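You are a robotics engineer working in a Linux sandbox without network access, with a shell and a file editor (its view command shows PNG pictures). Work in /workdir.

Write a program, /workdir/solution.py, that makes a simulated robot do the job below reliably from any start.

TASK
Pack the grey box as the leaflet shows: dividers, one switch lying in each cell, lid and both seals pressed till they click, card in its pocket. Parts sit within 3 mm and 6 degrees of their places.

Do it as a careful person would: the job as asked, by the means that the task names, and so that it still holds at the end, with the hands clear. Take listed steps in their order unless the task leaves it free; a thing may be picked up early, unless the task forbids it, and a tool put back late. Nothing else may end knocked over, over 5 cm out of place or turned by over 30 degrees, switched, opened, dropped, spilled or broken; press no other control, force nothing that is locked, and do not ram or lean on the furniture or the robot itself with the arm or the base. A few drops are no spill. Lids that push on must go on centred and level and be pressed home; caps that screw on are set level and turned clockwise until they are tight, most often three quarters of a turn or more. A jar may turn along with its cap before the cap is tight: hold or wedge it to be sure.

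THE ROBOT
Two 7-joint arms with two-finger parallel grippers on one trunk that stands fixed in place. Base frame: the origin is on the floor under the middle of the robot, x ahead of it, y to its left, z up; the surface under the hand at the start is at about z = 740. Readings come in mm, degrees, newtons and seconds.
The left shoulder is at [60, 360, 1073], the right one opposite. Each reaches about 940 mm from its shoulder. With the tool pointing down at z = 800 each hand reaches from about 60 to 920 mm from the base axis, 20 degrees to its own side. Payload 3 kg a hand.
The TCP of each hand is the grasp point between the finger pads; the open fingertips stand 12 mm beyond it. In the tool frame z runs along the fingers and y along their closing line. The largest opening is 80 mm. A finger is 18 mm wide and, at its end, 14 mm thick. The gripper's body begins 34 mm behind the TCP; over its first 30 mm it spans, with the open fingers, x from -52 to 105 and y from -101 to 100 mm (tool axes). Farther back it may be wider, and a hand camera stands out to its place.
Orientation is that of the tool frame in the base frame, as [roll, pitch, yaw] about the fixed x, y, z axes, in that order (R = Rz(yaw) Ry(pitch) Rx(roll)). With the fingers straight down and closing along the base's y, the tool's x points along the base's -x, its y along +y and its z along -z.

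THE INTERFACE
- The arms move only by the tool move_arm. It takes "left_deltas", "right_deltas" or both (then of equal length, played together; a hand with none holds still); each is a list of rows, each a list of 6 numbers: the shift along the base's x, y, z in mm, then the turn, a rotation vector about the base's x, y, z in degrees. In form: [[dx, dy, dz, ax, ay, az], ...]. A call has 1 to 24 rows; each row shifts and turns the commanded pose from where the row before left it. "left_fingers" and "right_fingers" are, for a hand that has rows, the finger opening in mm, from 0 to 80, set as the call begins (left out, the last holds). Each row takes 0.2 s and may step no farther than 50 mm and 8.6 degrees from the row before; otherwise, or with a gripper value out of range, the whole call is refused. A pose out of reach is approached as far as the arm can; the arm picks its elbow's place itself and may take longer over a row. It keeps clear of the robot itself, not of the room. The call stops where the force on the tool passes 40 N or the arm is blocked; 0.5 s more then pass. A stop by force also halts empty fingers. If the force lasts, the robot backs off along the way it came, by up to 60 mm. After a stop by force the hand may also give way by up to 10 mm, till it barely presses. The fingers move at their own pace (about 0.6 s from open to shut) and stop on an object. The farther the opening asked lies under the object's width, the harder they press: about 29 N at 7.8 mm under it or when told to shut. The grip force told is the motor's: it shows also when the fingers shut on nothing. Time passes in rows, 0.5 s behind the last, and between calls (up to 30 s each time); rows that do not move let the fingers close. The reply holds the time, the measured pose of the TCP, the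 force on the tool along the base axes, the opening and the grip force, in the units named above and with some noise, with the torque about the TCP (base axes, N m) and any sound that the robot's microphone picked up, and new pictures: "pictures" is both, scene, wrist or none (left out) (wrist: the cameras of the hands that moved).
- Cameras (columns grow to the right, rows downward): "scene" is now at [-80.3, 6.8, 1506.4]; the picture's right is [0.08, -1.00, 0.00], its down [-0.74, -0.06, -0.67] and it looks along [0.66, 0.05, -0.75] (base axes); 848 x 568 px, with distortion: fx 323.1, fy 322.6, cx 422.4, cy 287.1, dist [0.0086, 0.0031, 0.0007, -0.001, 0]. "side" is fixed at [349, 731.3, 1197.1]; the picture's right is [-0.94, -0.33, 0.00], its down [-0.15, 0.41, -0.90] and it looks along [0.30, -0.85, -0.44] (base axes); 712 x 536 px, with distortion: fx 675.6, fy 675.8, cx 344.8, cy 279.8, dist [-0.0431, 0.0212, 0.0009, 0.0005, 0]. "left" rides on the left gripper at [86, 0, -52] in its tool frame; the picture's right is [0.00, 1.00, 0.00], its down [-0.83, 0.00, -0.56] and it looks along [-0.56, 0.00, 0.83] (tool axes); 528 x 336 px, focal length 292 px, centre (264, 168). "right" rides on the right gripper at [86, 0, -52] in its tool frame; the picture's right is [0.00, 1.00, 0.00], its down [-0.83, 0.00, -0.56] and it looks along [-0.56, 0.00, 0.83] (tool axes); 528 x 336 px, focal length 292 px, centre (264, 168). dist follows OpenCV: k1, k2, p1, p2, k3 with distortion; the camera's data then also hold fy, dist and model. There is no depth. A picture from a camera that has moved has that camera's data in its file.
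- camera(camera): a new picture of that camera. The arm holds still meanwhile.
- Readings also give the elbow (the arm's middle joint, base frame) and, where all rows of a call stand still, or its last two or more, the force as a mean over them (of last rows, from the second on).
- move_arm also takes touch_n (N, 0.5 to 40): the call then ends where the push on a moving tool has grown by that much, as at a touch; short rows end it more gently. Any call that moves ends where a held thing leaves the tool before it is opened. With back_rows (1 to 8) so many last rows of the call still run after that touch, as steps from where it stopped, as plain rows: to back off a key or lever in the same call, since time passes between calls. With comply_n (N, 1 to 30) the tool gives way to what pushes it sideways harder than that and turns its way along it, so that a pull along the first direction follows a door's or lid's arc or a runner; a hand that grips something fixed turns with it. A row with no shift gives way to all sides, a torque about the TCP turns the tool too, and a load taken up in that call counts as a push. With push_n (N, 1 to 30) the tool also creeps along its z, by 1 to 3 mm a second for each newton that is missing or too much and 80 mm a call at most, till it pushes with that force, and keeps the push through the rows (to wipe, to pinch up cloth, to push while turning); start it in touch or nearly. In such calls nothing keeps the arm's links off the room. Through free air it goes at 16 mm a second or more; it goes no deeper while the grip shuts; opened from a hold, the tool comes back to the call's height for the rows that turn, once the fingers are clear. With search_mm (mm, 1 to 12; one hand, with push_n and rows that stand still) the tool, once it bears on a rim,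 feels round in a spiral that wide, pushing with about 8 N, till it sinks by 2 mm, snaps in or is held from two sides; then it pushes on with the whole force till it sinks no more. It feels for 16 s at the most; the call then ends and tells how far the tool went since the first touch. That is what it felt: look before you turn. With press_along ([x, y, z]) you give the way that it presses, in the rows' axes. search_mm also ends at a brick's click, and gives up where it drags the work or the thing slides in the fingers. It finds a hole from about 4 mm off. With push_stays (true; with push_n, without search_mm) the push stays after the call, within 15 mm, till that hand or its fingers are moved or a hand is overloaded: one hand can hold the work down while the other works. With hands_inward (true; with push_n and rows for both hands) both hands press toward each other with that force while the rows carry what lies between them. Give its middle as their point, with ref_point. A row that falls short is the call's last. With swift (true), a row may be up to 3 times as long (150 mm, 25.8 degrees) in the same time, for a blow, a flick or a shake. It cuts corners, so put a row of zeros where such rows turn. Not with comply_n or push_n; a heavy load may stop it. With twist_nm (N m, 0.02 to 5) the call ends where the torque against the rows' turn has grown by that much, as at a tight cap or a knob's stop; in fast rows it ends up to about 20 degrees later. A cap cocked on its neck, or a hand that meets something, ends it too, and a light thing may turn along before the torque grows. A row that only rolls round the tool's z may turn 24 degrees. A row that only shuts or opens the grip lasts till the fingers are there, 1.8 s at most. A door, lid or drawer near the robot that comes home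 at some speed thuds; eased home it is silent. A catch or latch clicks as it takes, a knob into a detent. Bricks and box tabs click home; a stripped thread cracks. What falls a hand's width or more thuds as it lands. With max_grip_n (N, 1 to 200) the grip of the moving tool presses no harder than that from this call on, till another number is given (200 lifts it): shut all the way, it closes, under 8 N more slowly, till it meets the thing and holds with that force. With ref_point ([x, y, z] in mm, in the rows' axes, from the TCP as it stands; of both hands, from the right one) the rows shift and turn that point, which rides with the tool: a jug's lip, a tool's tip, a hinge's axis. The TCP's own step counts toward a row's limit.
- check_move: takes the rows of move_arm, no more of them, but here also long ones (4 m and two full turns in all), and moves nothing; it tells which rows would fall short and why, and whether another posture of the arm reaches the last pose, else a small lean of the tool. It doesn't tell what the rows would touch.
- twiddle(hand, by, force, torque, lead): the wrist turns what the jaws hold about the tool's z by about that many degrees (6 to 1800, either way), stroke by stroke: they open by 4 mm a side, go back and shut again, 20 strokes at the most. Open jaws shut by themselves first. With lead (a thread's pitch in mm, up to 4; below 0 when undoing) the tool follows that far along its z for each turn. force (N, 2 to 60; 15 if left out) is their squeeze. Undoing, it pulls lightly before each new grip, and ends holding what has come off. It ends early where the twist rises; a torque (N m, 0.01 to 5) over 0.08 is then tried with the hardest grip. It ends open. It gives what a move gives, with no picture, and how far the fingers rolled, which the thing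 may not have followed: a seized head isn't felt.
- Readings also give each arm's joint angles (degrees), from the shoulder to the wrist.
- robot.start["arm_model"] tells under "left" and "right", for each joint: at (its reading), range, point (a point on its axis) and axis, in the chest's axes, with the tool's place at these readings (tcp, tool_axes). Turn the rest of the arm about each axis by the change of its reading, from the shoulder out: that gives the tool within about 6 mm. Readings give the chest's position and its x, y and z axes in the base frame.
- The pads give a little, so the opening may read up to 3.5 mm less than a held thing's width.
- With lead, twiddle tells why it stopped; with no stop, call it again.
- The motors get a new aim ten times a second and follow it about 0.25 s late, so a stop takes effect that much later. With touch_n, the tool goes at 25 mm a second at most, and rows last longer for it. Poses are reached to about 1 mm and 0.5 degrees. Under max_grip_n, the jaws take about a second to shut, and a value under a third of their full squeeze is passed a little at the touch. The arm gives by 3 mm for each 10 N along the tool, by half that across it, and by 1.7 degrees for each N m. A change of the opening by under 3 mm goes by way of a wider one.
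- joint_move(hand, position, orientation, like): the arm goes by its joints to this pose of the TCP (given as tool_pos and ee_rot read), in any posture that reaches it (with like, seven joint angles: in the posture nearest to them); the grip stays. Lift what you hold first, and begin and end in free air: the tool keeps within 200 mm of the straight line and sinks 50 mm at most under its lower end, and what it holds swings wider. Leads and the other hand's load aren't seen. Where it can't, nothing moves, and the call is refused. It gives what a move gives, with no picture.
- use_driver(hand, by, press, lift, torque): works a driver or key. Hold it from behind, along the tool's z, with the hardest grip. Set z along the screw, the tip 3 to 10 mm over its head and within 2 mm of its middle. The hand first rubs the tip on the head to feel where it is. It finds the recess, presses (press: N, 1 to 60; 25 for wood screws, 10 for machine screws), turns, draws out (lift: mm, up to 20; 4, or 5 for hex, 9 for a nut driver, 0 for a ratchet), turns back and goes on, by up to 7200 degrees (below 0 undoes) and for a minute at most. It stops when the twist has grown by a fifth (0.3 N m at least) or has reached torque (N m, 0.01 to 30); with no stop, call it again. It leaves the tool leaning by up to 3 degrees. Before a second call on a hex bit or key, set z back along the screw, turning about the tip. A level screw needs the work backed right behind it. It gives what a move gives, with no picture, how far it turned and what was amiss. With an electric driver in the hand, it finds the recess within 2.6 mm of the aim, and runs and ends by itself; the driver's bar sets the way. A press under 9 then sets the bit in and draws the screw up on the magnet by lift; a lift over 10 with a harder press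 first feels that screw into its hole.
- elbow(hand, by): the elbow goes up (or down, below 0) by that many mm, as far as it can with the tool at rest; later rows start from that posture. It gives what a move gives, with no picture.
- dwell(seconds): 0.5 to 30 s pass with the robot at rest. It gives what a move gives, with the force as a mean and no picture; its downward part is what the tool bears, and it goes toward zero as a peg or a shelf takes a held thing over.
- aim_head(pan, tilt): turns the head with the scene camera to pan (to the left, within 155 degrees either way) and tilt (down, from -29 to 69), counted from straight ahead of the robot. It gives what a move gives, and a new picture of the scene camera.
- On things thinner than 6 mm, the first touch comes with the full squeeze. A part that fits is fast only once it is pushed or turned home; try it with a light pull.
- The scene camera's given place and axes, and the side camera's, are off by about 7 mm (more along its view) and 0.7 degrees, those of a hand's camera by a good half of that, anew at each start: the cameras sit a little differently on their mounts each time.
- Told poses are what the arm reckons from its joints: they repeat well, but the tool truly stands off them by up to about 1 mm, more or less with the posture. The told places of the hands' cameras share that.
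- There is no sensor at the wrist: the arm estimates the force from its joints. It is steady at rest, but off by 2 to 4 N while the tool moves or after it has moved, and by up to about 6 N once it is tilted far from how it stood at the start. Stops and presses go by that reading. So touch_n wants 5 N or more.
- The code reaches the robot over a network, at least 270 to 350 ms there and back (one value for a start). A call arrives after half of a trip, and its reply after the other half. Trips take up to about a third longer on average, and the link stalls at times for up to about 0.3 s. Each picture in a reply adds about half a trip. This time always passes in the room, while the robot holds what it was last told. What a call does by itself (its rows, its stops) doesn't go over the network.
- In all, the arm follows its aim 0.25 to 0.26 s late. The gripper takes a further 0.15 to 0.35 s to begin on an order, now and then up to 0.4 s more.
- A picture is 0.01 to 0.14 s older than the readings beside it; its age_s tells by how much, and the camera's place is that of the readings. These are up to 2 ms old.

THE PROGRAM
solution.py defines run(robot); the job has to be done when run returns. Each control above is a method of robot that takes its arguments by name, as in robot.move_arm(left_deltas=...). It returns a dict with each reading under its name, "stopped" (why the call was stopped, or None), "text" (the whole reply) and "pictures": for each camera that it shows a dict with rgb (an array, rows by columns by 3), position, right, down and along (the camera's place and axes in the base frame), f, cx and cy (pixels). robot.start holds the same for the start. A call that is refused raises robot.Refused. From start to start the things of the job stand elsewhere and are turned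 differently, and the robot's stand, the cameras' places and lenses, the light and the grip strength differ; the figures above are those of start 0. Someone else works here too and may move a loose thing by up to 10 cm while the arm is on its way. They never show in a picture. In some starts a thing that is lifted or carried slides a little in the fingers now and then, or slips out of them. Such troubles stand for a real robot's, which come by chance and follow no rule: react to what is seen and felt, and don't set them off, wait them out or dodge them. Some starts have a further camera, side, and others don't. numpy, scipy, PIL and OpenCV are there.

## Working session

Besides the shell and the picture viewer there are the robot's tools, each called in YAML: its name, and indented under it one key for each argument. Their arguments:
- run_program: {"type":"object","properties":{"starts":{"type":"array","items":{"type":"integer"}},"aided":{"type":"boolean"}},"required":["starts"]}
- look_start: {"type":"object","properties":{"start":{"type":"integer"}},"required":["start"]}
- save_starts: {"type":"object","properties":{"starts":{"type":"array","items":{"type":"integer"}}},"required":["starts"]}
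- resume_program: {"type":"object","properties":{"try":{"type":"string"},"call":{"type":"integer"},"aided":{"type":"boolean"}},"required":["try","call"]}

Start 0 reads:
time_s: 0.0
left_tool_pos: [556.0, 213.5, 1052.4]
left_ee_rot: [-180.0, 0.1, 180.0]
left_wrist_force: [0.0, 0.0, 0.0]
left_wrist_torque: [0.0, 0.0, 0.0]
left_opening: 80.0
left_grip_force: 0.0
left_joint angles: [11.2, -4.0, 5.1, 126.2, 0.4, 57.8, 16.1]
left_elbow: [117.0, 340.9, 1394.1]
right_tool_pos: [600.8, -286.0, 1009.9]
right_ee_rot: [-180.0, 0.1, -179.9]
right_wrist_force: [0.0, 0.0, 0.0]
right_wrist_torque: [0.0, 0.0, 0.0]
right_opening: 80.0
right_grip_force: 0.0
right_joint angles: [5.5, 3.5, 2.3, 123.7, -0.2, 52.7, 7.8]
right_elbow: [161.1, -347.0, 1383.0]
chest position: [0.2, 0.1, 1073.0]
chest axes: [[1.0, 0.0, 0.0], [0.0, 1.0, 0.0], [0.0, 0.0, 1.0]]
head pan, tilt: [4.6, 48.3]
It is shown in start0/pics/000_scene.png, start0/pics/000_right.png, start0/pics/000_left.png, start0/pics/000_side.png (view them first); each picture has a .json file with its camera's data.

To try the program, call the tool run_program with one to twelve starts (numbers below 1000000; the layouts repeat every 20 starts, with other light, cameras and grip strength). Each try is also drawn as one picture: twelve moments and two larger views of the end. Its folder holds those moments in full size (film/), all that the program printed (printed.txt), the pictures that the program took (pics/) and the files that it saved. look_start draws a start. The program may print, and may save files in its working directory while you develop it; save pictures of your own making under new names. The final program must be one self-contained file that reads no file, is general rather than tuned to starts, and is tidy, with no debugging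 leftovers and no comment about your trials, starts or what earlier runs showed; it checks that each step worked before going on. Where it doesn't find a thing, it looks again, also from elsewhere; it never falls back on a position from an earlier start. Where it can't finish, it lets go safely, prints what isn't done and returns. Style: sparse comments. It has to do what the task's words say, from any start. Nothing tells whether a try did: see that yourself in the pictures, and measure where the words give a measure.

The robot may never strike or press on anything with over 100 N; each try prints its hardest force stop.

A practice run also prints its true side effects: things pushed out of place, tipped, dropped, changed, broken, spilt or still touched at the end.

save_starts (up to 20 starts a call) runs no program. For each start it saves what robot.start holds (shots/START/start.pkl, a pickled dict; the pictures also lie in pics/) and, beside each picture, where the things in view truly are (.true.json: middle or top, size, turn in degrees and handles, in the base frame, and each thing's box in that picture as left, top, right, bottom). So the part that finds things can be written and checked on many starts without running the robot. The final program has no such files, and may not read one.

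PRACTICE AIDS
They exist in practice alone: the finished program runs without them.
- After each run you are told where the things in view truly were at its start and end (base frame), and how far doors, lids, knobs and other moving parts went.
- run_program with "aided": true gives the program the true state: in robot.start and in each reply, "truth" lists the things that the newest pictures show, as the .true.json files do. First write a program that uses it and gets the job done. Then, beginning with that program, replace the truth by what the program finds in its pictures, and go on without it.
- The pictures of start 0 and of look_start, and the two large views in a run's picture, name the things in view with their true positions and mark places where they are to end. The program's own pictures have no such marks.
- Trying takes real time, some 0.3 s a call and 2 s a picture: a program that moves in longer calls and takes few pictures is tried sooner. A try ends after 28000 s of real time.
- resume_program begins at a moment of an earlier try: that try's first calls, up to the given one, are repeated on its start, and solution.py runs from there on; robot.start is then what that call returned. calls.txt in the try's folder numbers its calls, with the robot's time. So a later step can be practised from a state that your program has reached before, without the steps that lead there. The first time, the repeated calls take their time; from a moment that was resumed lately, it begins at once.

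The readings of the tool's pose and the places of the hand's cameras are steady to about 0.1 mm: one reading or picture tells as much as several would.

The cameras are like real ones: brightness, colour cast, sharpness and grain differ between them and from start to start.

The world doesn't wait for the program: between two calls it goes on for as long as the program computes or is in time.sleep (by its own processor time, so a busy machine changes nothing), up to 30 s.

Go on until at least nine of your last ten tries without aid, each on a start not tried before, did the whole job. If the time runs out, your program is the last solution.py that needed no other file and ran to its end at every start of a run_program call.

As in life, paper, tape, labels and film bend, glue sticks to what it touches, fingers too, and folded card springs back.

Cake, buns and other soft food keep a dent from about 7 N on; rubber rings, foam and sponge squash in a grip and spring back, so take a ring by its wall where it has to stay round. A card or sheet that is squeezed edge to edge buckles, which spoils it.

```bash
cd /workdir; ls -laR . | head -50; cat start0/pics/*.json; nproc; free -g; python3 -c "import cv2, scipy, numpy; print(cv2.__version__, scipy.__version__, numpy.__version__)"; pip list 2>/dev/null
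```

```text
.:
total 16
drwxr-xr-x  4 agent agent 4096 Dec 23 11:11 .
drwxr-xr-x 22 root  root  4096 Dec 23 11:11 ..
drwxr-xr-x  2 agent agent 4096 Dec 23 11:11 pics
drwxr-xr-x  3 agent agent 4096 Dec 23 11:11 start0

./pics:
total 8
drwxr-xr-x 2 agent agent 4096 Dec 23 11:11 .
drwxr-xr-x 4 agent agent 4096 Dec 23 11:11 ..

./start0:
total 12
drwxr-xr-x 3 agent agent 4096 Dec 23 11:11 .
drwxr-xr-x 4 agent agent 4096 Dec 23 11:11 ..
drwxr-xr-x 2 agent agent 4096 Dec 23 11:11 pics

./start0/pics:
total 1668
drwxr-xr-x 2 agent agent   4096 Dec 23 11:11 .
drwxr-xr-x 3 agent agent   4096 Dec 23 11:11 ..
-rw-r--r-- 1 agent agent    192 Jan  1  1970 000_left.json
-rw-r--r-- 1 agent agent 273887 Jan  1  1970 000_left.png
-rw-r--r-- 1 agent agent    192 Jan  1  1970 000_right.json
-rw-r--r-- 1 agent agent 230873 Jan  1  1970 000_right.png
-rw-r--r-- 1 agent agent    268 Jan  1  1970 000_scene.json
-rw-r--r-- 1 agent agent 640443 Jan  1  1970 000_scene.png
-rw-r--r-- 1 agent agent    275 Jan  1  1970 000_side.json
-rw-r--r-- 1 agent agent 530973 Jan  1  1970 000_side.png
{"position": [469.4, 214.2, 1104.4], "right": [0.0019, 1.0, 0.0005], "down": [0.827, -0.0018, 0.5622], "along": [0.5622, -0.0006, -0.827], "f": 292.5, "cx": 264.0, "cy": 168.0, "age_s": 0.022}{"position": [513.5, -285.7, 1062.2], "right": [0.0001, 1.0, 0.0009], "down": [0.827, -0.0006, 0.5621], "along": [0.5621, 0.0007, -0.827], "f": 292.5, "cx": 264.0, "cy": 168.0, "age_s": 0.022}{"position": [-80.3, 6.8, 1506.4], "right": [0.08, -0.9968, 0.0], "down": [-0.744, -0.0597, -0.6655], "along": [0.6634, 0.0533, -0.7464], "f": 323.1, "cx": 422.4, "cy": 287.1, "fy": 322.6, "dist": [0.0086, 0.0031, 0.0007, -0.001, 0], "model": "radial", "age_s": 0.018}{"position": [349.0, 731.3, 1197.1], "right": [-0.9434, -0.3317, 0.0],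 "down": [-0.1454, 0.4137, -0.8987], "along": [0.2981, -0.8479, -0.4385], "f": 675.6, "cx": 344.8, "cy": 279.8, "fy": 675.8, "dist": [-0.0431, 0.0212, 0.0009, 0.0005, 0], "model": "radial", "age_s": 0.021}2
               total        used        free      shared  buff/cache   available
Mem:               3           0           3           0           0           3
Swap:              0           0           0
4.12.0 1.16.1 2.3.5
```

View /workdir/start0/pics/000_scene.png

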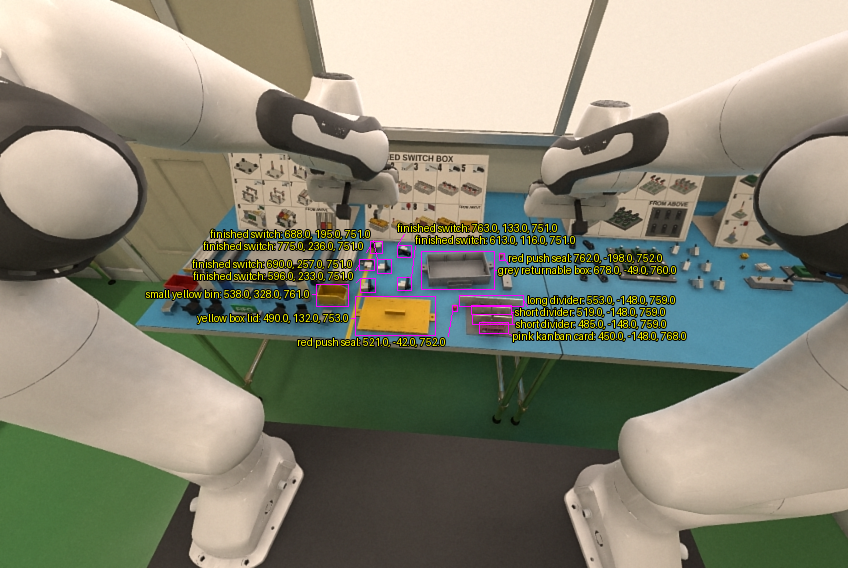

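View /workdir/start0/pics/000_right.png

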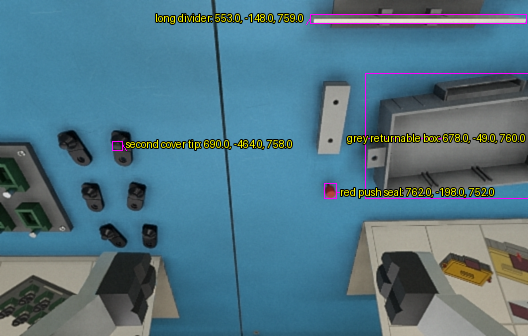

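View /workdir/start0/pics/000_left.png

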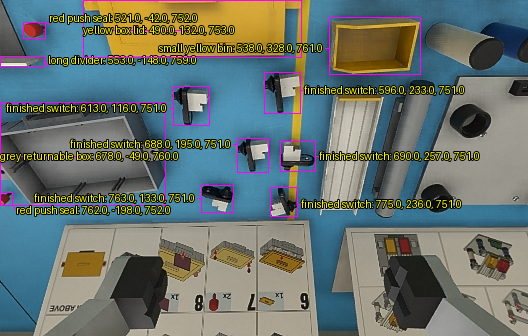

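View /workdir/start0/pics/000_side.png

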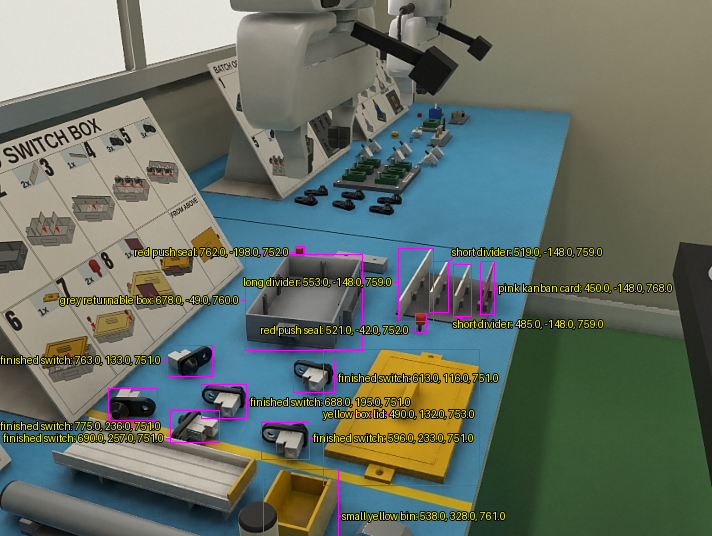

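save_starts:
  starts: [0,1,2,3,4,5,6,7,8,9,10,11,12,13,14,15,16,17,18,19]

```text
shots/0: start.pkl, pics/000_scene.true.json, pics/000_right.true.json, pics/000_left.true.json, pics/000_side.true.json
shots/1: start.pkl, pics/000_scene.true.json, pics/000_right.true.json, pics/000_left.true.json, pics/000_side.true.json
shots/2: start.pkl, pics/000_scene.true.json, pics/000_right.true.json, pics/000_left.true.json, pics/000_side.true.json
shots/3: start.pkl, pics/000_scene.true.json, pics/000_right.true.json, pics/000_left.true.json, pics/000_side.true.json
shots/4: start.pkl, pics/000_scene.true.json, pics/000_right.true.json, pics/000_left.true.json, pics/000_side.true.json
shots/5: start.pkl, pics/000_scene.true.json, pics/000_right.true.json, pics/000_left.true.json, pics/000_side.true.json
shots/6: start.pkl, pics/000_scene.true.json, pics/000_right.true.json, pics/000_left.true.json, pics/000_side.true.json
shots/7: start.pkl, pics/000_scene.true.json, pics/000_right.true.json, pics/000_left.true.json, pics/000_side.true.json
shots/8: start.pkl, pics/000_scene.true.json, pics/000_right.true.json, pics/000_left.true.json, pics/000_side.true.json
shots/9: start.pkl, pics/000_scene.true.json, pics/000_right.true.json, pics/000_left.true.json, pics/000_side.true.json
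shots/10: start.pkl, pics/000_scene.true.json, pics/000_right.true.json, pics/000_left.true.json, pics/000_side.true.json
shots/11: start.pkl, pics/000_scene.true.json, pics/000_right.true.json, pics/000_left.true.json, pics/000_side.true.json
shots/12: start.pkl, pics/000_scene.true.json, pics/000_right.true.json, pics/000_left.true.json, pics/000_side.true.json
shots/13: start.pkl, pics/000_scene.true.json, pics/000_right.true.json, pics/000_left.true.json, pics/000_side.true.json
shots/14: start.pkl, pics/000_scene.true.json, pics/000_right.true.json, pics/000_left.true.json, pics/000_side.true.json
shots/15: start.pkl, pics/000_scene.true.json, pics/000_right.true.json, pics/000_left.true.json, pics/000_side.true.json
shots/16: start.pkl, pics/000_scene.true.json, pics/000_right.true.json, pics/000_left.true.json, pics/000_side.true.json
shots/17: start.pkl, pics/000_scene.true.json, pics/000_right.true.json, pics/000_left.true.json, pics/000_side.true.json
shots/18: start.pkl, pics/000_scene.true.json, pics/000_right.true.json, pics/000_left.true.json, pics/000_side.true.json
shots/19: start.pkl, pics/000_scene.true.json, pics/000_right.true.json, pics/000_left.true.json, pics/000_side.true.json
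```

```bash
cd /workdir; ls -R shots/0 shots/1; python3 -c "
import json,pickle
for c in ['scene','left','right','side']:
    print(c)
    d=json.load(open(f'shots/0/pics/000_{c}.true.json'))
    if isinstance(d,dict):
        for k,v in d.items():
            if isinstance(v,list):
                for x in v: print(' ',x)
            else: print(k,v)
    else:
        for x in d: print(' ',x)
s=pickle.load(open('shots/0/start.pkl','rb'))
for k,v in s.items():
    if k!='pictures': print(k,':',v)
print({k:{a:b for a,b in v.items() if a!='rgb'} for k,v in s['pictures'].items()})
"
```

```text
shots/0:
pics
start.pkl

shots/0/pics:
000_left.json
000_left.png
000_left.true.json
000_right.json
000_right.png
000_right.true.json
000_scene.json
000_scene.png
000_scene.true.json
000_side.json
000_side.png
000_side.true.json

shots/1:
pics
start.pkl

shots/1/pics:
000_left.json
000_left.png
000_left.true.json
000_right.json
000_right.png
000_right.true.json
000_scene.json
000_scene.png
000_scene.true.json
000_side.json
000_side.png
000_side.true.json
scene
time_s 0.0
  {'name': 'grey returnable box', 'centre': [678.0, -49.0, 760.0], 'size': [236.0, 128.0, 40.0], 'yaw': -82.0, 'tilt': 0, 'foot_top_z': [740.0, 780.0], 'box': [421, 251, 494, 289]}
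  {'name': 'short divider', 'centre': [519.0, -148.0, 759.0], 'size': [109.0, 3.0, 32.0], 'yaw': -90.0, 'tilt': 0, 'foot_top_z': [743.0, 775.0], 'box': [471, 305, 511, 314]}
  {'name': 'short divider', 'centre': [485.0, -148.0, 759.0], 'size': [109.0, 3.0, 32.0], 'yaw': -90.0, 'tilt': 0, 'foot_top_z': [743.0, 775.0], 'box': [472, 314, 512, 324]}
  {'name': 'long divider', 'centre': [553.0, -148.0, 759.0], 'size': [189.0, 3.0, 32.0], 'yaw': -90.0, 'tilt': 0, 'foot_top_z': [743.0, 775.0], 'box': [459, 295, 523, 306]}
  {'name': 'finished switch', 'centre': [596.0, 233.0, 751.0], 'size': [49.0, 43.0, 22.0], 'yaw': 8.0, 'tilt': 0, 'foot_top_z': [740.0, 762.0], 'box': [360, 278, 375, 292]}
  {'name': 'finished switch', 'centre': [613.0, 116.0, 751.0], 'size': [49.0, 43.0, 22.0], 'yaw': -4.0, 'tilt': 0, 'foot_top_z': [740.0, 762.0], 'box': [397, 277, 411, 290]}
  {'name': 'finished switch', 'centre': [688.0, 195.0, 751.0], 'size': [49.0, 43.0, 22.0], 'yaw': 8.0, 'tilt': 0, 'foot_top_z': [740.0, 762.0], 'box': [377, 259, 391, 273]}
  {'name': 'finished switch', 'centre': [763.0, 133.0, 751.0], 'size': [49.0, 43.0, 22.0], 'yaw': -108.0, 'tilt': 0, 'foot_top_z': [740.0, 762.0], 'box': [397, 245, 411, 257]}
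  {'name': 'finished switch', 'centre': [775.0, 236.0, 751.0], 'size': [49.0, 43.0, 22.0], 'yaw': -161.0, 'tilt': 0, 'foot_top_z': [740.0, 762.0], 'box': [370, 241, 382, 253]}
  {'name': 'finished switch', 'centre': [690.0, 257.0, 751.0], 'size': [49.0, 43.0, 22.0], 'yaw': 89.0, 'tilt': 0, 'foot_top_z': [740.0, 762.0], 'box': [359, 259, 374, 270]}
  {'name': 'pink kanban card', 'centre': [450.0, -148.0, 768.0], 'size': [72.0, 2.0, 50.0], 'yaw': -90.0, 'tilt': 3, 'foot_top_z': [743.0, 793.0], 'box': [479, 322, 508, 333]}
  {'name': 'yellow box lid', 'centre': [490.0, 132.0, 753.0], 'size': [236.0, 122.0, 26.0], 'yaw': -90.0, 'tilt': 0, 'foot_top_z': [740.0, 766.0], 'box': [355, 296, 435, 335]}
  {'name': 'red push seal', 'centre': [521.0, -42.0, 752.0], 'size': [14.0, 14.0, 25.0], 'yaw': -18.0, 'tilt': 0, 'foot_top_z': [740.0, 765.0], 'box': [452, 305, 457, 311]}
  {'name': 'red push seal', 'centre': [762.0, -198.0, 752.0], 'size': [14.0, 14.0, 25.0], 'yaw': 172.0, 'tilt': 0, 'foot_top_z': [740.0, 765.0], 'box': [499, 253, 504, 260]}
  {'name': 'second cover tip', 'centre': [690.0, -464.0, 758.0], 'handles': [[690.0, -464.0, 760.0]], 'moves': 'slides', 'axis': [0.0, 0.0, -1.0], 'now': 0.0, 'shut_open': [0.0, 4.0]}
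  {'name': 'small yellow bin', 'centre': [538.0, 328.0, 761.0], 'size': [48.0, 80.0, 42.0], 'yaw': 3.0, 'tilt': 0, 'foot_top_z': [740.0, 782.0], 'box': [316, 284, 348, 306]}
left
time_s 0.0
  {'name': 'grey returnable box', 'centre': [678.0, -49.0, 760.0], 'size': [236.0, 128.0, 40.0], 'yaw': -82.0, 'tilt': 0, 'foot_top_z': [740.0, 780.0], 'box': [0, 102, 165, 205]}
  {'name': 'short divider', 'centre': [519.0, -148.0, 759.0], 'size': [109.0, 3.0, 32.0], 'yaw': -90.0, 'tilt': 0, 'foot_top_z': [743.0, 775.0]}
  {'name': 'short divider', 'centre': [485.0, -148.0, 759.0], 'size': [109.0, 3.0, 32.0], 'yaw': -90.0, 'tilt': 0, 'foot_top_z': [743.0, 775.0]}
  {'name': 'long divider', 'centre': [553.0, -148.0, 759.0], 'size': [189.0, 3.0, 32.0], 'yaw': -90.0, 'tilt': 0, 'foot_top_z': [743.0, 775.0], 'box': [0, 56, 44, 66]}
  {'name': 'finished switch', 'centre': [596.0, 233.0, 751.0], 'size': [49.0, 43.0, 22.0], 'yaw': 8.0, 'tilt': 0, 'foot_top_z': [740.0, 762.0], 'box': [264, 72, 300, 113]}
  {'name': 'finished switch', 'centre': [613.0, 116.0, 751.0], 'size': [49.0, 43.0, 22.0], 'yaw': -4.0, 'tilt': 0, 'foot_top_z': [740.0, 762.0], 'box': [173, 86, 209, 125]}
  {'name': 'finished switch', 'centre': [688.0, 195.0, 751.0], 'size': [49.0, 43.0, 22.0], 'yaw': 8.0, 'tilt': 0, 'foot_top_z': [740.0, 762.0], 'box': [237, 138, 268, 172]}
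  {'name': 'finished switch', 'centre': [763.0, 133.0, 751.0], 'size': [49.0, 43.0, 22.0], 'yaw': -108.0, 'tilt': 0, 'foot_top_z': [740.0, 762.0], 'box': [201, 185, 233, 212]}
  {'name': 'finished switch', 'centre': [775.0, 236.0, 751.0], 'size': [49.0, 43.0, 22.0], 'yaw': -161.0, 'tilt': 0, 'foot_top_z': [740.0, 762.0], 'box': [270, 187, 297, 216]}
  {'name': 'finished switch', 'centre': [690.0, 257.0, 751.0], 'size': [49.0, 43.0, 22.0], 'yaw': 89.0, 'tilt': 0, 'foot_top_z': [740.0, 762.0], 'box': [280, 141, 315, 171]}
  {'name': 'pink kanban card', 'centre': [450.0, -148.0, 768.0], 'size': [72.0, 2.0, 50.0], 'yaw': -90.0, 'tilt': 3, 'foot_top_z': [743.0, 793.0]}
  {'name': 'yellow box lid', 'centre': [490.0, 132.0, 753.0], 'size': [236.0, 122.0, 26.0], 'yaw': -90.0, 'tilt': 0, 'foot_top_z': [740.0, 766.0], 'box': [83, 0, 301, 57]}
  {'name': 'red push seal', 'centre': [521.0, -42.0, 752.0], 'size': [14.0, 14.0, 25.0], 'yaw': -18.0, 'tilt': 0, 'foot_top_z': [740.0, 765.0], 'box': [23, 22, 45, 38]}
  {'name': 'red push seal', 'centre': [762.0, -198.0, 752.0], 'size': [14.0, 14.0, 25.0], 'yaw': 172.0, 'tilt': 0, 'foot_top_z': [740.0, 765.0], 'box': [0, 192, 12, 205]}
  {'name': 'second cover tip', 'centre': [690.0, -464.0, 758.0], 'handles': [[690.0, -464.0, 760.0]], 'moves': 'slides', 'axis': [0.0, 0.0, -1.0], 'now': 0.0, 'shut_open': [0.0, 4.0]}
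  {'name': 'small yellow bin', 'centre': [538.0, 328.0, 761.0], 'size': [48.0, 80.0, 42.0], 'yaw': 3.0, 'tilt': 0, 'foot_top_z': [740.0, 782.0], 'box': [329, 17, 420, 74]}
right
time_s 0.0
  {'name': 'grey returnable box', 'centre': [678.0, -49.0, 760.0], 'size': [236.0, 128.0, 40.0], 'yaw': -82.0, 'tilt': 0, 'foot_top_z': [740.0, 780.0], 'box': [365, 73, 528, 198]}
  {'name': 'short divider', 'centre': [519.0, -148.0, 759.0], 'size': [109.0, 3.0, 32.0], 'yaw': -90.0, 'tilt': 0, 'foot_top_z': [743.0, 775.0]}
  {'name': 'short divider', 'centre': [485.0, -148.0, 759.0], 'size': [109.0, 3.0, 32.0], 'yaw': -90.0, 'tilt': 0, 'foot_top_z': [743.0, 775.0]}
  {'name': 'long divider', 'centre': [553.0, -148.0, 759.0], 'size': [189.0, 3.0, 32.0], 'yaw': -90.0, 'tilt': 0, 'foot_top_z': [743.0, 775.0], 'box': [310, 14, 526, 23]}
  {'name': 'finished switch', 'centre': [596.0, 233.0, 751.0], 'size': [49.0, 43.0, 22.0], 'yaw': 8.0, 'tilt': 0, 'foot_top_z': [740.0, 762.0]}
  {'name': 'finished switch', 'centre': [613.0, 116.0, 751.0], 'size': [49.0, 43.0, 22.0], 'yaw': -4.0, 'tilt': 0, 'foot_top_z': [740.0, 762.0]}
  {'name': 'finished switch', 'centre': [688.0, 195.0, 751.0], 'size': [49.0, 43.0, 22.0], 'yaw': 8.0, 'tilt': 0, 'foot_top_z': [740.0, 762.0]}
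  {'name': 'finished switch', 'centre': [763.0, 133.0, 751.0], 'size': [49.0, 43.0, 22.0], 'yaw': -108.0, 'tilt': 0, 'foot_top_z': [740.0, 762.0]}
  {'name': 'finished switch', 'centre': [775.0, 236.0, 751.0], 'size': [49.0, 43.0, 22.0], 'yaw': -161.0, 'tilt': 0, 'foot_top_z': [740.0, 762.0]}
  {'name': 'finished switch', 'centre': [690.0, 257.0, 751.0], 'size': [49.0, 43.0, 22.0], 'yaw': 89.0, 'tilt': 0, 'foot_top_z': [740.0, 762.0]}
  {'name': 'pink kanban card', 'centre': [450.0, -148.0, 768.0], 'size': [72.0, 2.0, 50.0], 'yaw': -90.0, 'tilt': 3, 'foot_top_z': [743.0, 793.0]}
  {'name': 'yellow box lid', 'centre': [490.0, 132.0, 753.0], 'size': [236.0, 122.0, 26.0], 'yaw': -90.0, 'tilt': 0, 'foot_top_z': [740.0, 766.0]}
  {'name': 'red push seal', 'centre': [521.0, -42.0, 752.0], 'size': [14.0, 14.0, 25.0], 'yaw': -18.0, 'tilt': 0, 'foot_top_z': [740.0, 765.0]}
  {'name': 'red push seal', 'centre': [762.0, -198.0, 752.0], 'size': [14.0, 14.0, 25.0], 'yaw': 172.0, 'tilt': 0, 'foot_top_z': [740.0, 765.0], 'box': [324, 183, 336, 198]}
  {'name': 'second cover tip', 'centre': [690.0, -464.0, 758.0], 'handles': [[690.0, -464.0, 760.0]], 'moves': 'slides', 'axis': [0.0, 0.0, -1.0], 'now': 0.0, 'shut_open': [0.0, 4.0], 'box': [112, 141, 122, 150]}
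  {'name': 'small yellow bin', 'centre': [538.0, 328.0, 761.0], 'size': [48.0, 80.0, 42.0], 'yaw': 3.0, 'tilt': 0, 'foot_top_z': [740.0, 782.0]}
side
time_s 0.0
  {'name': 'grey returnable box', 'centre': [678.0, -49.0, 760.0], 'size': [236.0, 128.0, 40.0], 'yaw': -82.0, 'tilt': 0, 'foot_top_z': [740.0, 780.0], 'box': [245, 254, 362, 350]}
  {'name': 'short divider', 'centre': [519.0, -148.0, 759.0], 'size': [109.0, 3.0, 32.0], 'yaw': -90.0, 'tilt': 0, 'foot_top_z': [743.0, 775.0], 'box': [429, 261, 448, 312]}
  {'name': 'short divider', 'centre': [485.0, -148.0, 759.0], 'size': [109.0, 3.0, 32.0], 'yaw': -90.0, 'tilt': 0, 'foot_top_z': [743.0, 775.0], 'box': [453, 264, 471, 316]}
  {'name': 'long divider', 'centre': [553.0, -148.0, 759.0], 'size': [189.0, 3.0, 32.0], 'yaw': -90.0, 'tilt': 0, 'foot_top_z': [743.0, 775.0], 'box': [398, 248, 433, 321]}
  {'name': 'finished switch', 'centre': [596.0, 233.0, 751.0], 'size': [49.0, 43.0, 22.0], 'yaw': 8.0, 'tilt': 0, 'foot_top_z': [740.0, 762.0], 'box': [261, 422, 309, 459]}
  {'name': 'finished switch', 'centre': [613.0, 116.0, 751.0], 'size': [49.0, 43.0, 22.0], 'yaw': -4.0, 'tilt': 0, 'foot_top_z': [740.0, 762.0], 'box': [293, 359, 334, 392]}
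  {'name': 'finished switch', 'centre': [688.0, 195.0, 751.0], 'size': [49.0, 43.0, 22.0], 'yaw': 8.0, 'tilt': 0, 'foot_top_z': [740.0, 762.0], 'box': [201, 384, 246, 418]}
  {'name': 'finished switch', 'centre': [763.0, 133.0, 751.0], 'size': [49.0, 43.0, 22.0], 'yaw': -108.0, 'tilt': 0, 'foot_top_z': [740.0, 762.0], 'box': [167, 345, 212, 376]}
  {'name': 'finished switch', 'centre': [775.0, 236.0, 751.0], 'size': [49.0, 43.0, 22.0], 'yaw': -161.0, 'tilt': 0, 'foot_top_z': [740.0, 762.0], 'box': [108, 388, 157, 420]}
  {'name': 'finished switch', 'centre': [690.0, 257.0, 751.0], 'size': [49.0, 43.0, 22.0], 'yaw': 89.0, 'tilt': 0, 'foot_top_z': [740.0, 762.0], 'box': [170, 410, 219, 442]}
  {'name': 'pink kanban card', 'centre': [450.0, -148.0, 768.0], 'size': [72.0, 2.0, 50.0], 'yaw': -90.0, 'tilt': 3, 'foot_top_z': [743.0, 793.0], 'box': [480, 261, 494, 314]}
  {'name': 'yellow box lid', 'centre': [490.0, 132.0, 753.0], 'size': [236.0, 122.0, 26.0], 'yaw': -90.0, 'tilt': 0, 'foot_top_z': [740.0, 766.0], 'box': [323, 349, 479, 485]}
  {'name': 'red push seal', 'centre': [521.0, -42.0, 752.0], 'size': [14.0, 14.0, 25.0], 'yaw': -18.0, 'tilt': 0, 'foot_top_z': [740.0, 765.0], 'box': [415, 313, 426, 332]}
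  {'name': 'red push seal', 'centre': [762.0, -198.0, 752.0], 'size': [14.0, 14.0, 25.0], 'yaw': 172.0, 'tilt': 0, 'foot_top_z': [740.0, 765.0], 'box': [295, 246, 304, 255]}
  {'name': 'second cover tip', 'centre': [690.0, -464.0, 758.0], 'handles': [[690.0, -464.0, 760.0]], 'moves': 'slides', 'axis': [0.0, 0.0, -1.0], 'now': 0.0, 'shut_open': [0.0, 4.0]}
  {'name': 'small yellow bin', 'centre': [538.0, 328.0, 761.0], 'size': [48.0, 80.0, 42.0], 'yaw': 3.0, 'tilt': 0, 'foot_top_z': [740.0, 782.0], 'box': [263, 469, 338, 565]}
stopped : None
text : time_s: 0.0
left_tool_pos: [556.0, 213.5, 1052.4]
left_ee_rot: [-180.0, 0.1, 180.0]
left_wrist_force: [0.0, 0.0, 0.0]
left_wrist_torque: [0.0, 0.0, 0.0]
left_opening: 80.0
left_grip_force: 0.0
left_joint angles: [11.2, -4.0, 5.1, 126.2, 0.4, 57.8, 16.1]
left_elbow: [117.0, 340.9, 1394.1]
right_tool_pos: [600.8, -286.0, 1009.9]
right_ee_rot: [-180.0, 0.1, -179.9]
right_wrist_force: [0.0, 0.0, 0.0]
right_wrist_torque: [0.0, 0.0, 0.0]
right_opening: 80.0
right_grip_force: 0.0
right_joint angles: [5.5, 3.5, 2.3, 123.7, -0.2, 52.7, 7.8]
right_elbow: [161.1, -347.0, 1383.0]
chest position: [0.2, 0.1, 1073.0]
chest axes: [[1.0, 0.0, 0.0], [0.0, 1.0, 0.0], [0.0, 0.0, 1.0]]
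head pan, tilt: [4.6, 48.3]
time_s : 0.0
left_tool_pos : [556.0, 213.5, 1052.4]
left_ee_rot : [-180.0, 0.1, 180.0]
left_wrist_force : [0.0, 0.0, 0.0]
left_wrist_torque : [0.0, 0.0, 0.0]
left_opening : 80.0
left_grip_force : 0.0
left_joint angles : [11.2, -4.0, 5.1, 126.2, 0.4, 57.8, 16.1]
left_elbow : [117.0, 340.9, 1394.1]
right_tool_pos : [600.8, -286.0, 1009.9]
right_ee_rot : [-180.0, 0.1, -179.9]
right_wrist_force : [0.0, 0.0, 0.0]
right_wrist_torque : [0.0, 0.0, 0.0]
right_opening : 80.0
right_grip_force : 0.0
right_joint angles : [5.5, 3.5, 2.3, 123.7, -0.2, 52.7, 7.8]
right_elbow : [161.1, -347.0, 1383.0]
chest position : [0.2, 0.1, 1073.0]
chest axes : [[1.0, 0.0, 0.0], [0.0, 1.0, 0.0], [0.0, 0.0, 1.0]]
head pan, tilt : [4.6, 48.3]
arm_model : {'left': {'at': [11.24, -4.04, 5.14, 126.18, 0.43, 57.78, 16.12], 'range': [[-164.0, 164.0], [-99.0, 99.0], [-164.0, 164.0], [6.0, 174.0], [-164.0, 164.0], [-33.0, 179.0], [-209.0, 119.0]], 'point': [[60.0, 360.0, 0.0], [60.0, 360.0, 0.0], [38.2, 364.3, 315.2], [117.1, 341.1, 321.0], [471.4, 237.9, 186.4], [471.4, 237.9, 186.4], [556.0, 213.4, 79.5]], 'axis': [[0.0, 0.0, -1.0], [0.1949, 0.9808, 0.0], [0.069, -0.0137, -0.9975], [0.2818, 0.9594, 0.0063], [-0.8132, 0.2354, 0.5323], [0.278, 0.9606, -0.0001], [-0.0009, 0.0004, 1.0]], 'slides': [False, False, False, False, False, False, False], 'tcp': [556.1, 213.4, -20.5], 'tool_axes': [[-1.0, 0.0004, -0.0009], [0.0004, 1.0, -0.0004], [0.0009, -0.0004, -1.0]]}, 'right': {'at': [5.5, 3.54, 2.31, 123.68, -0.17, 52.72, 7.83], 'range': [[-164.0, 164.0], [-99.0, 99.0], [-164.0, 164.0], [6.0, 174.0], [-164.0, 164.0], [-33.0, 179.0], [-209.0, 119.0]], 'point': [[60.0, -360.0, 0.0], [60.0, -360.0, 0.0], [79.4, -358.1, 315.4], [161.0, -346.9, 310.3], [513.3, -298.2, 143.8], [513.3, -298.2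, 143.8], [600.6, -286.1, 36.9]], 'axis': [[0.0, 0.0, 1.0], [-0.0959, 0.9954, 0.0], [0.0614, 0.0059, 0.9981], [-0.1358, 0.9907, 0.0025], [0.7888, 0.1096, -0.6048], [-0.1376, 0.9905, 0.0001], [0.0011, 0.0002, -1.0]], 'slides': [False, False, False, False, False, False, False], 'tcp': [600.7, -286.1, -63.1], 'tool_axes': [[-1.0, -0.0013, -0.0011], [-0.0013, 1.0, 0.0002], [0.0011, 0.0002, -1.0]]}}
{'scene': {'position': array([ -80.3,    6.8, 1506.4]), 'right': array([ 0.08  , -0.9968,  0.    ]), 'down': array([-0.744 , -0.0597, -0.6655]), 'along': array([ 0.6634,  0.0533, -0.7464]), 'f': 323.1, 'cx': 422.4, 'cy': 287.1, 'fy': 322.6, 'dist': array([ 0.0086,  0.0031,  0.0007, -0.001 ,  0.    ]), 'model': 'radial', 'age_s': 0.018}, 'right': {'position': array([ 513.5, -285.7, 1062.2]), 'right': array([1.e-04, 1.e+00, 9.e-04]), 'down': array([ 8.270e-01, -6.000e-04,  5.621e-01]), 'along': array([ 5.621e-01,  7.000e-04, -8.270e-01]), 'f': 292.5, 'cx': 264.0, 'cy': 168.0, 'age_s': 0.022}, 'left': {'position': array([ 469.4,  214.2, 1104.4]), 'right': array([1.9e-03, 1.0e+00, 5.0e-04]), 'down': array([ 0.827 , -0.0018,  0.5622]), 'along': array([ 5.622e-01, -6.000e-04, -8.270e-01]), 'f': 292.5, 'cx': 264.0, 'cy': 168.0, 'age_s': 0.022}, 'side': {'position': array([ 349. ,  731.3, 1197.1]), 'right': array([-0.9434, -0.3317,  0.    ]), 'down': array([-0.1454,  0.4137, -0.8987]), 'along': array([ 0.2981, -0.8479, -0.4385]), 'f': 675.6, 'cx': 344.8, 'cy': 279.8, 'fy': 675.8, 'dist': array([-0.0431,  0.0212,  0.0009,  0.0005,  0.    ]), 'model': 'radial', 'age_s': 0.021}}
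```

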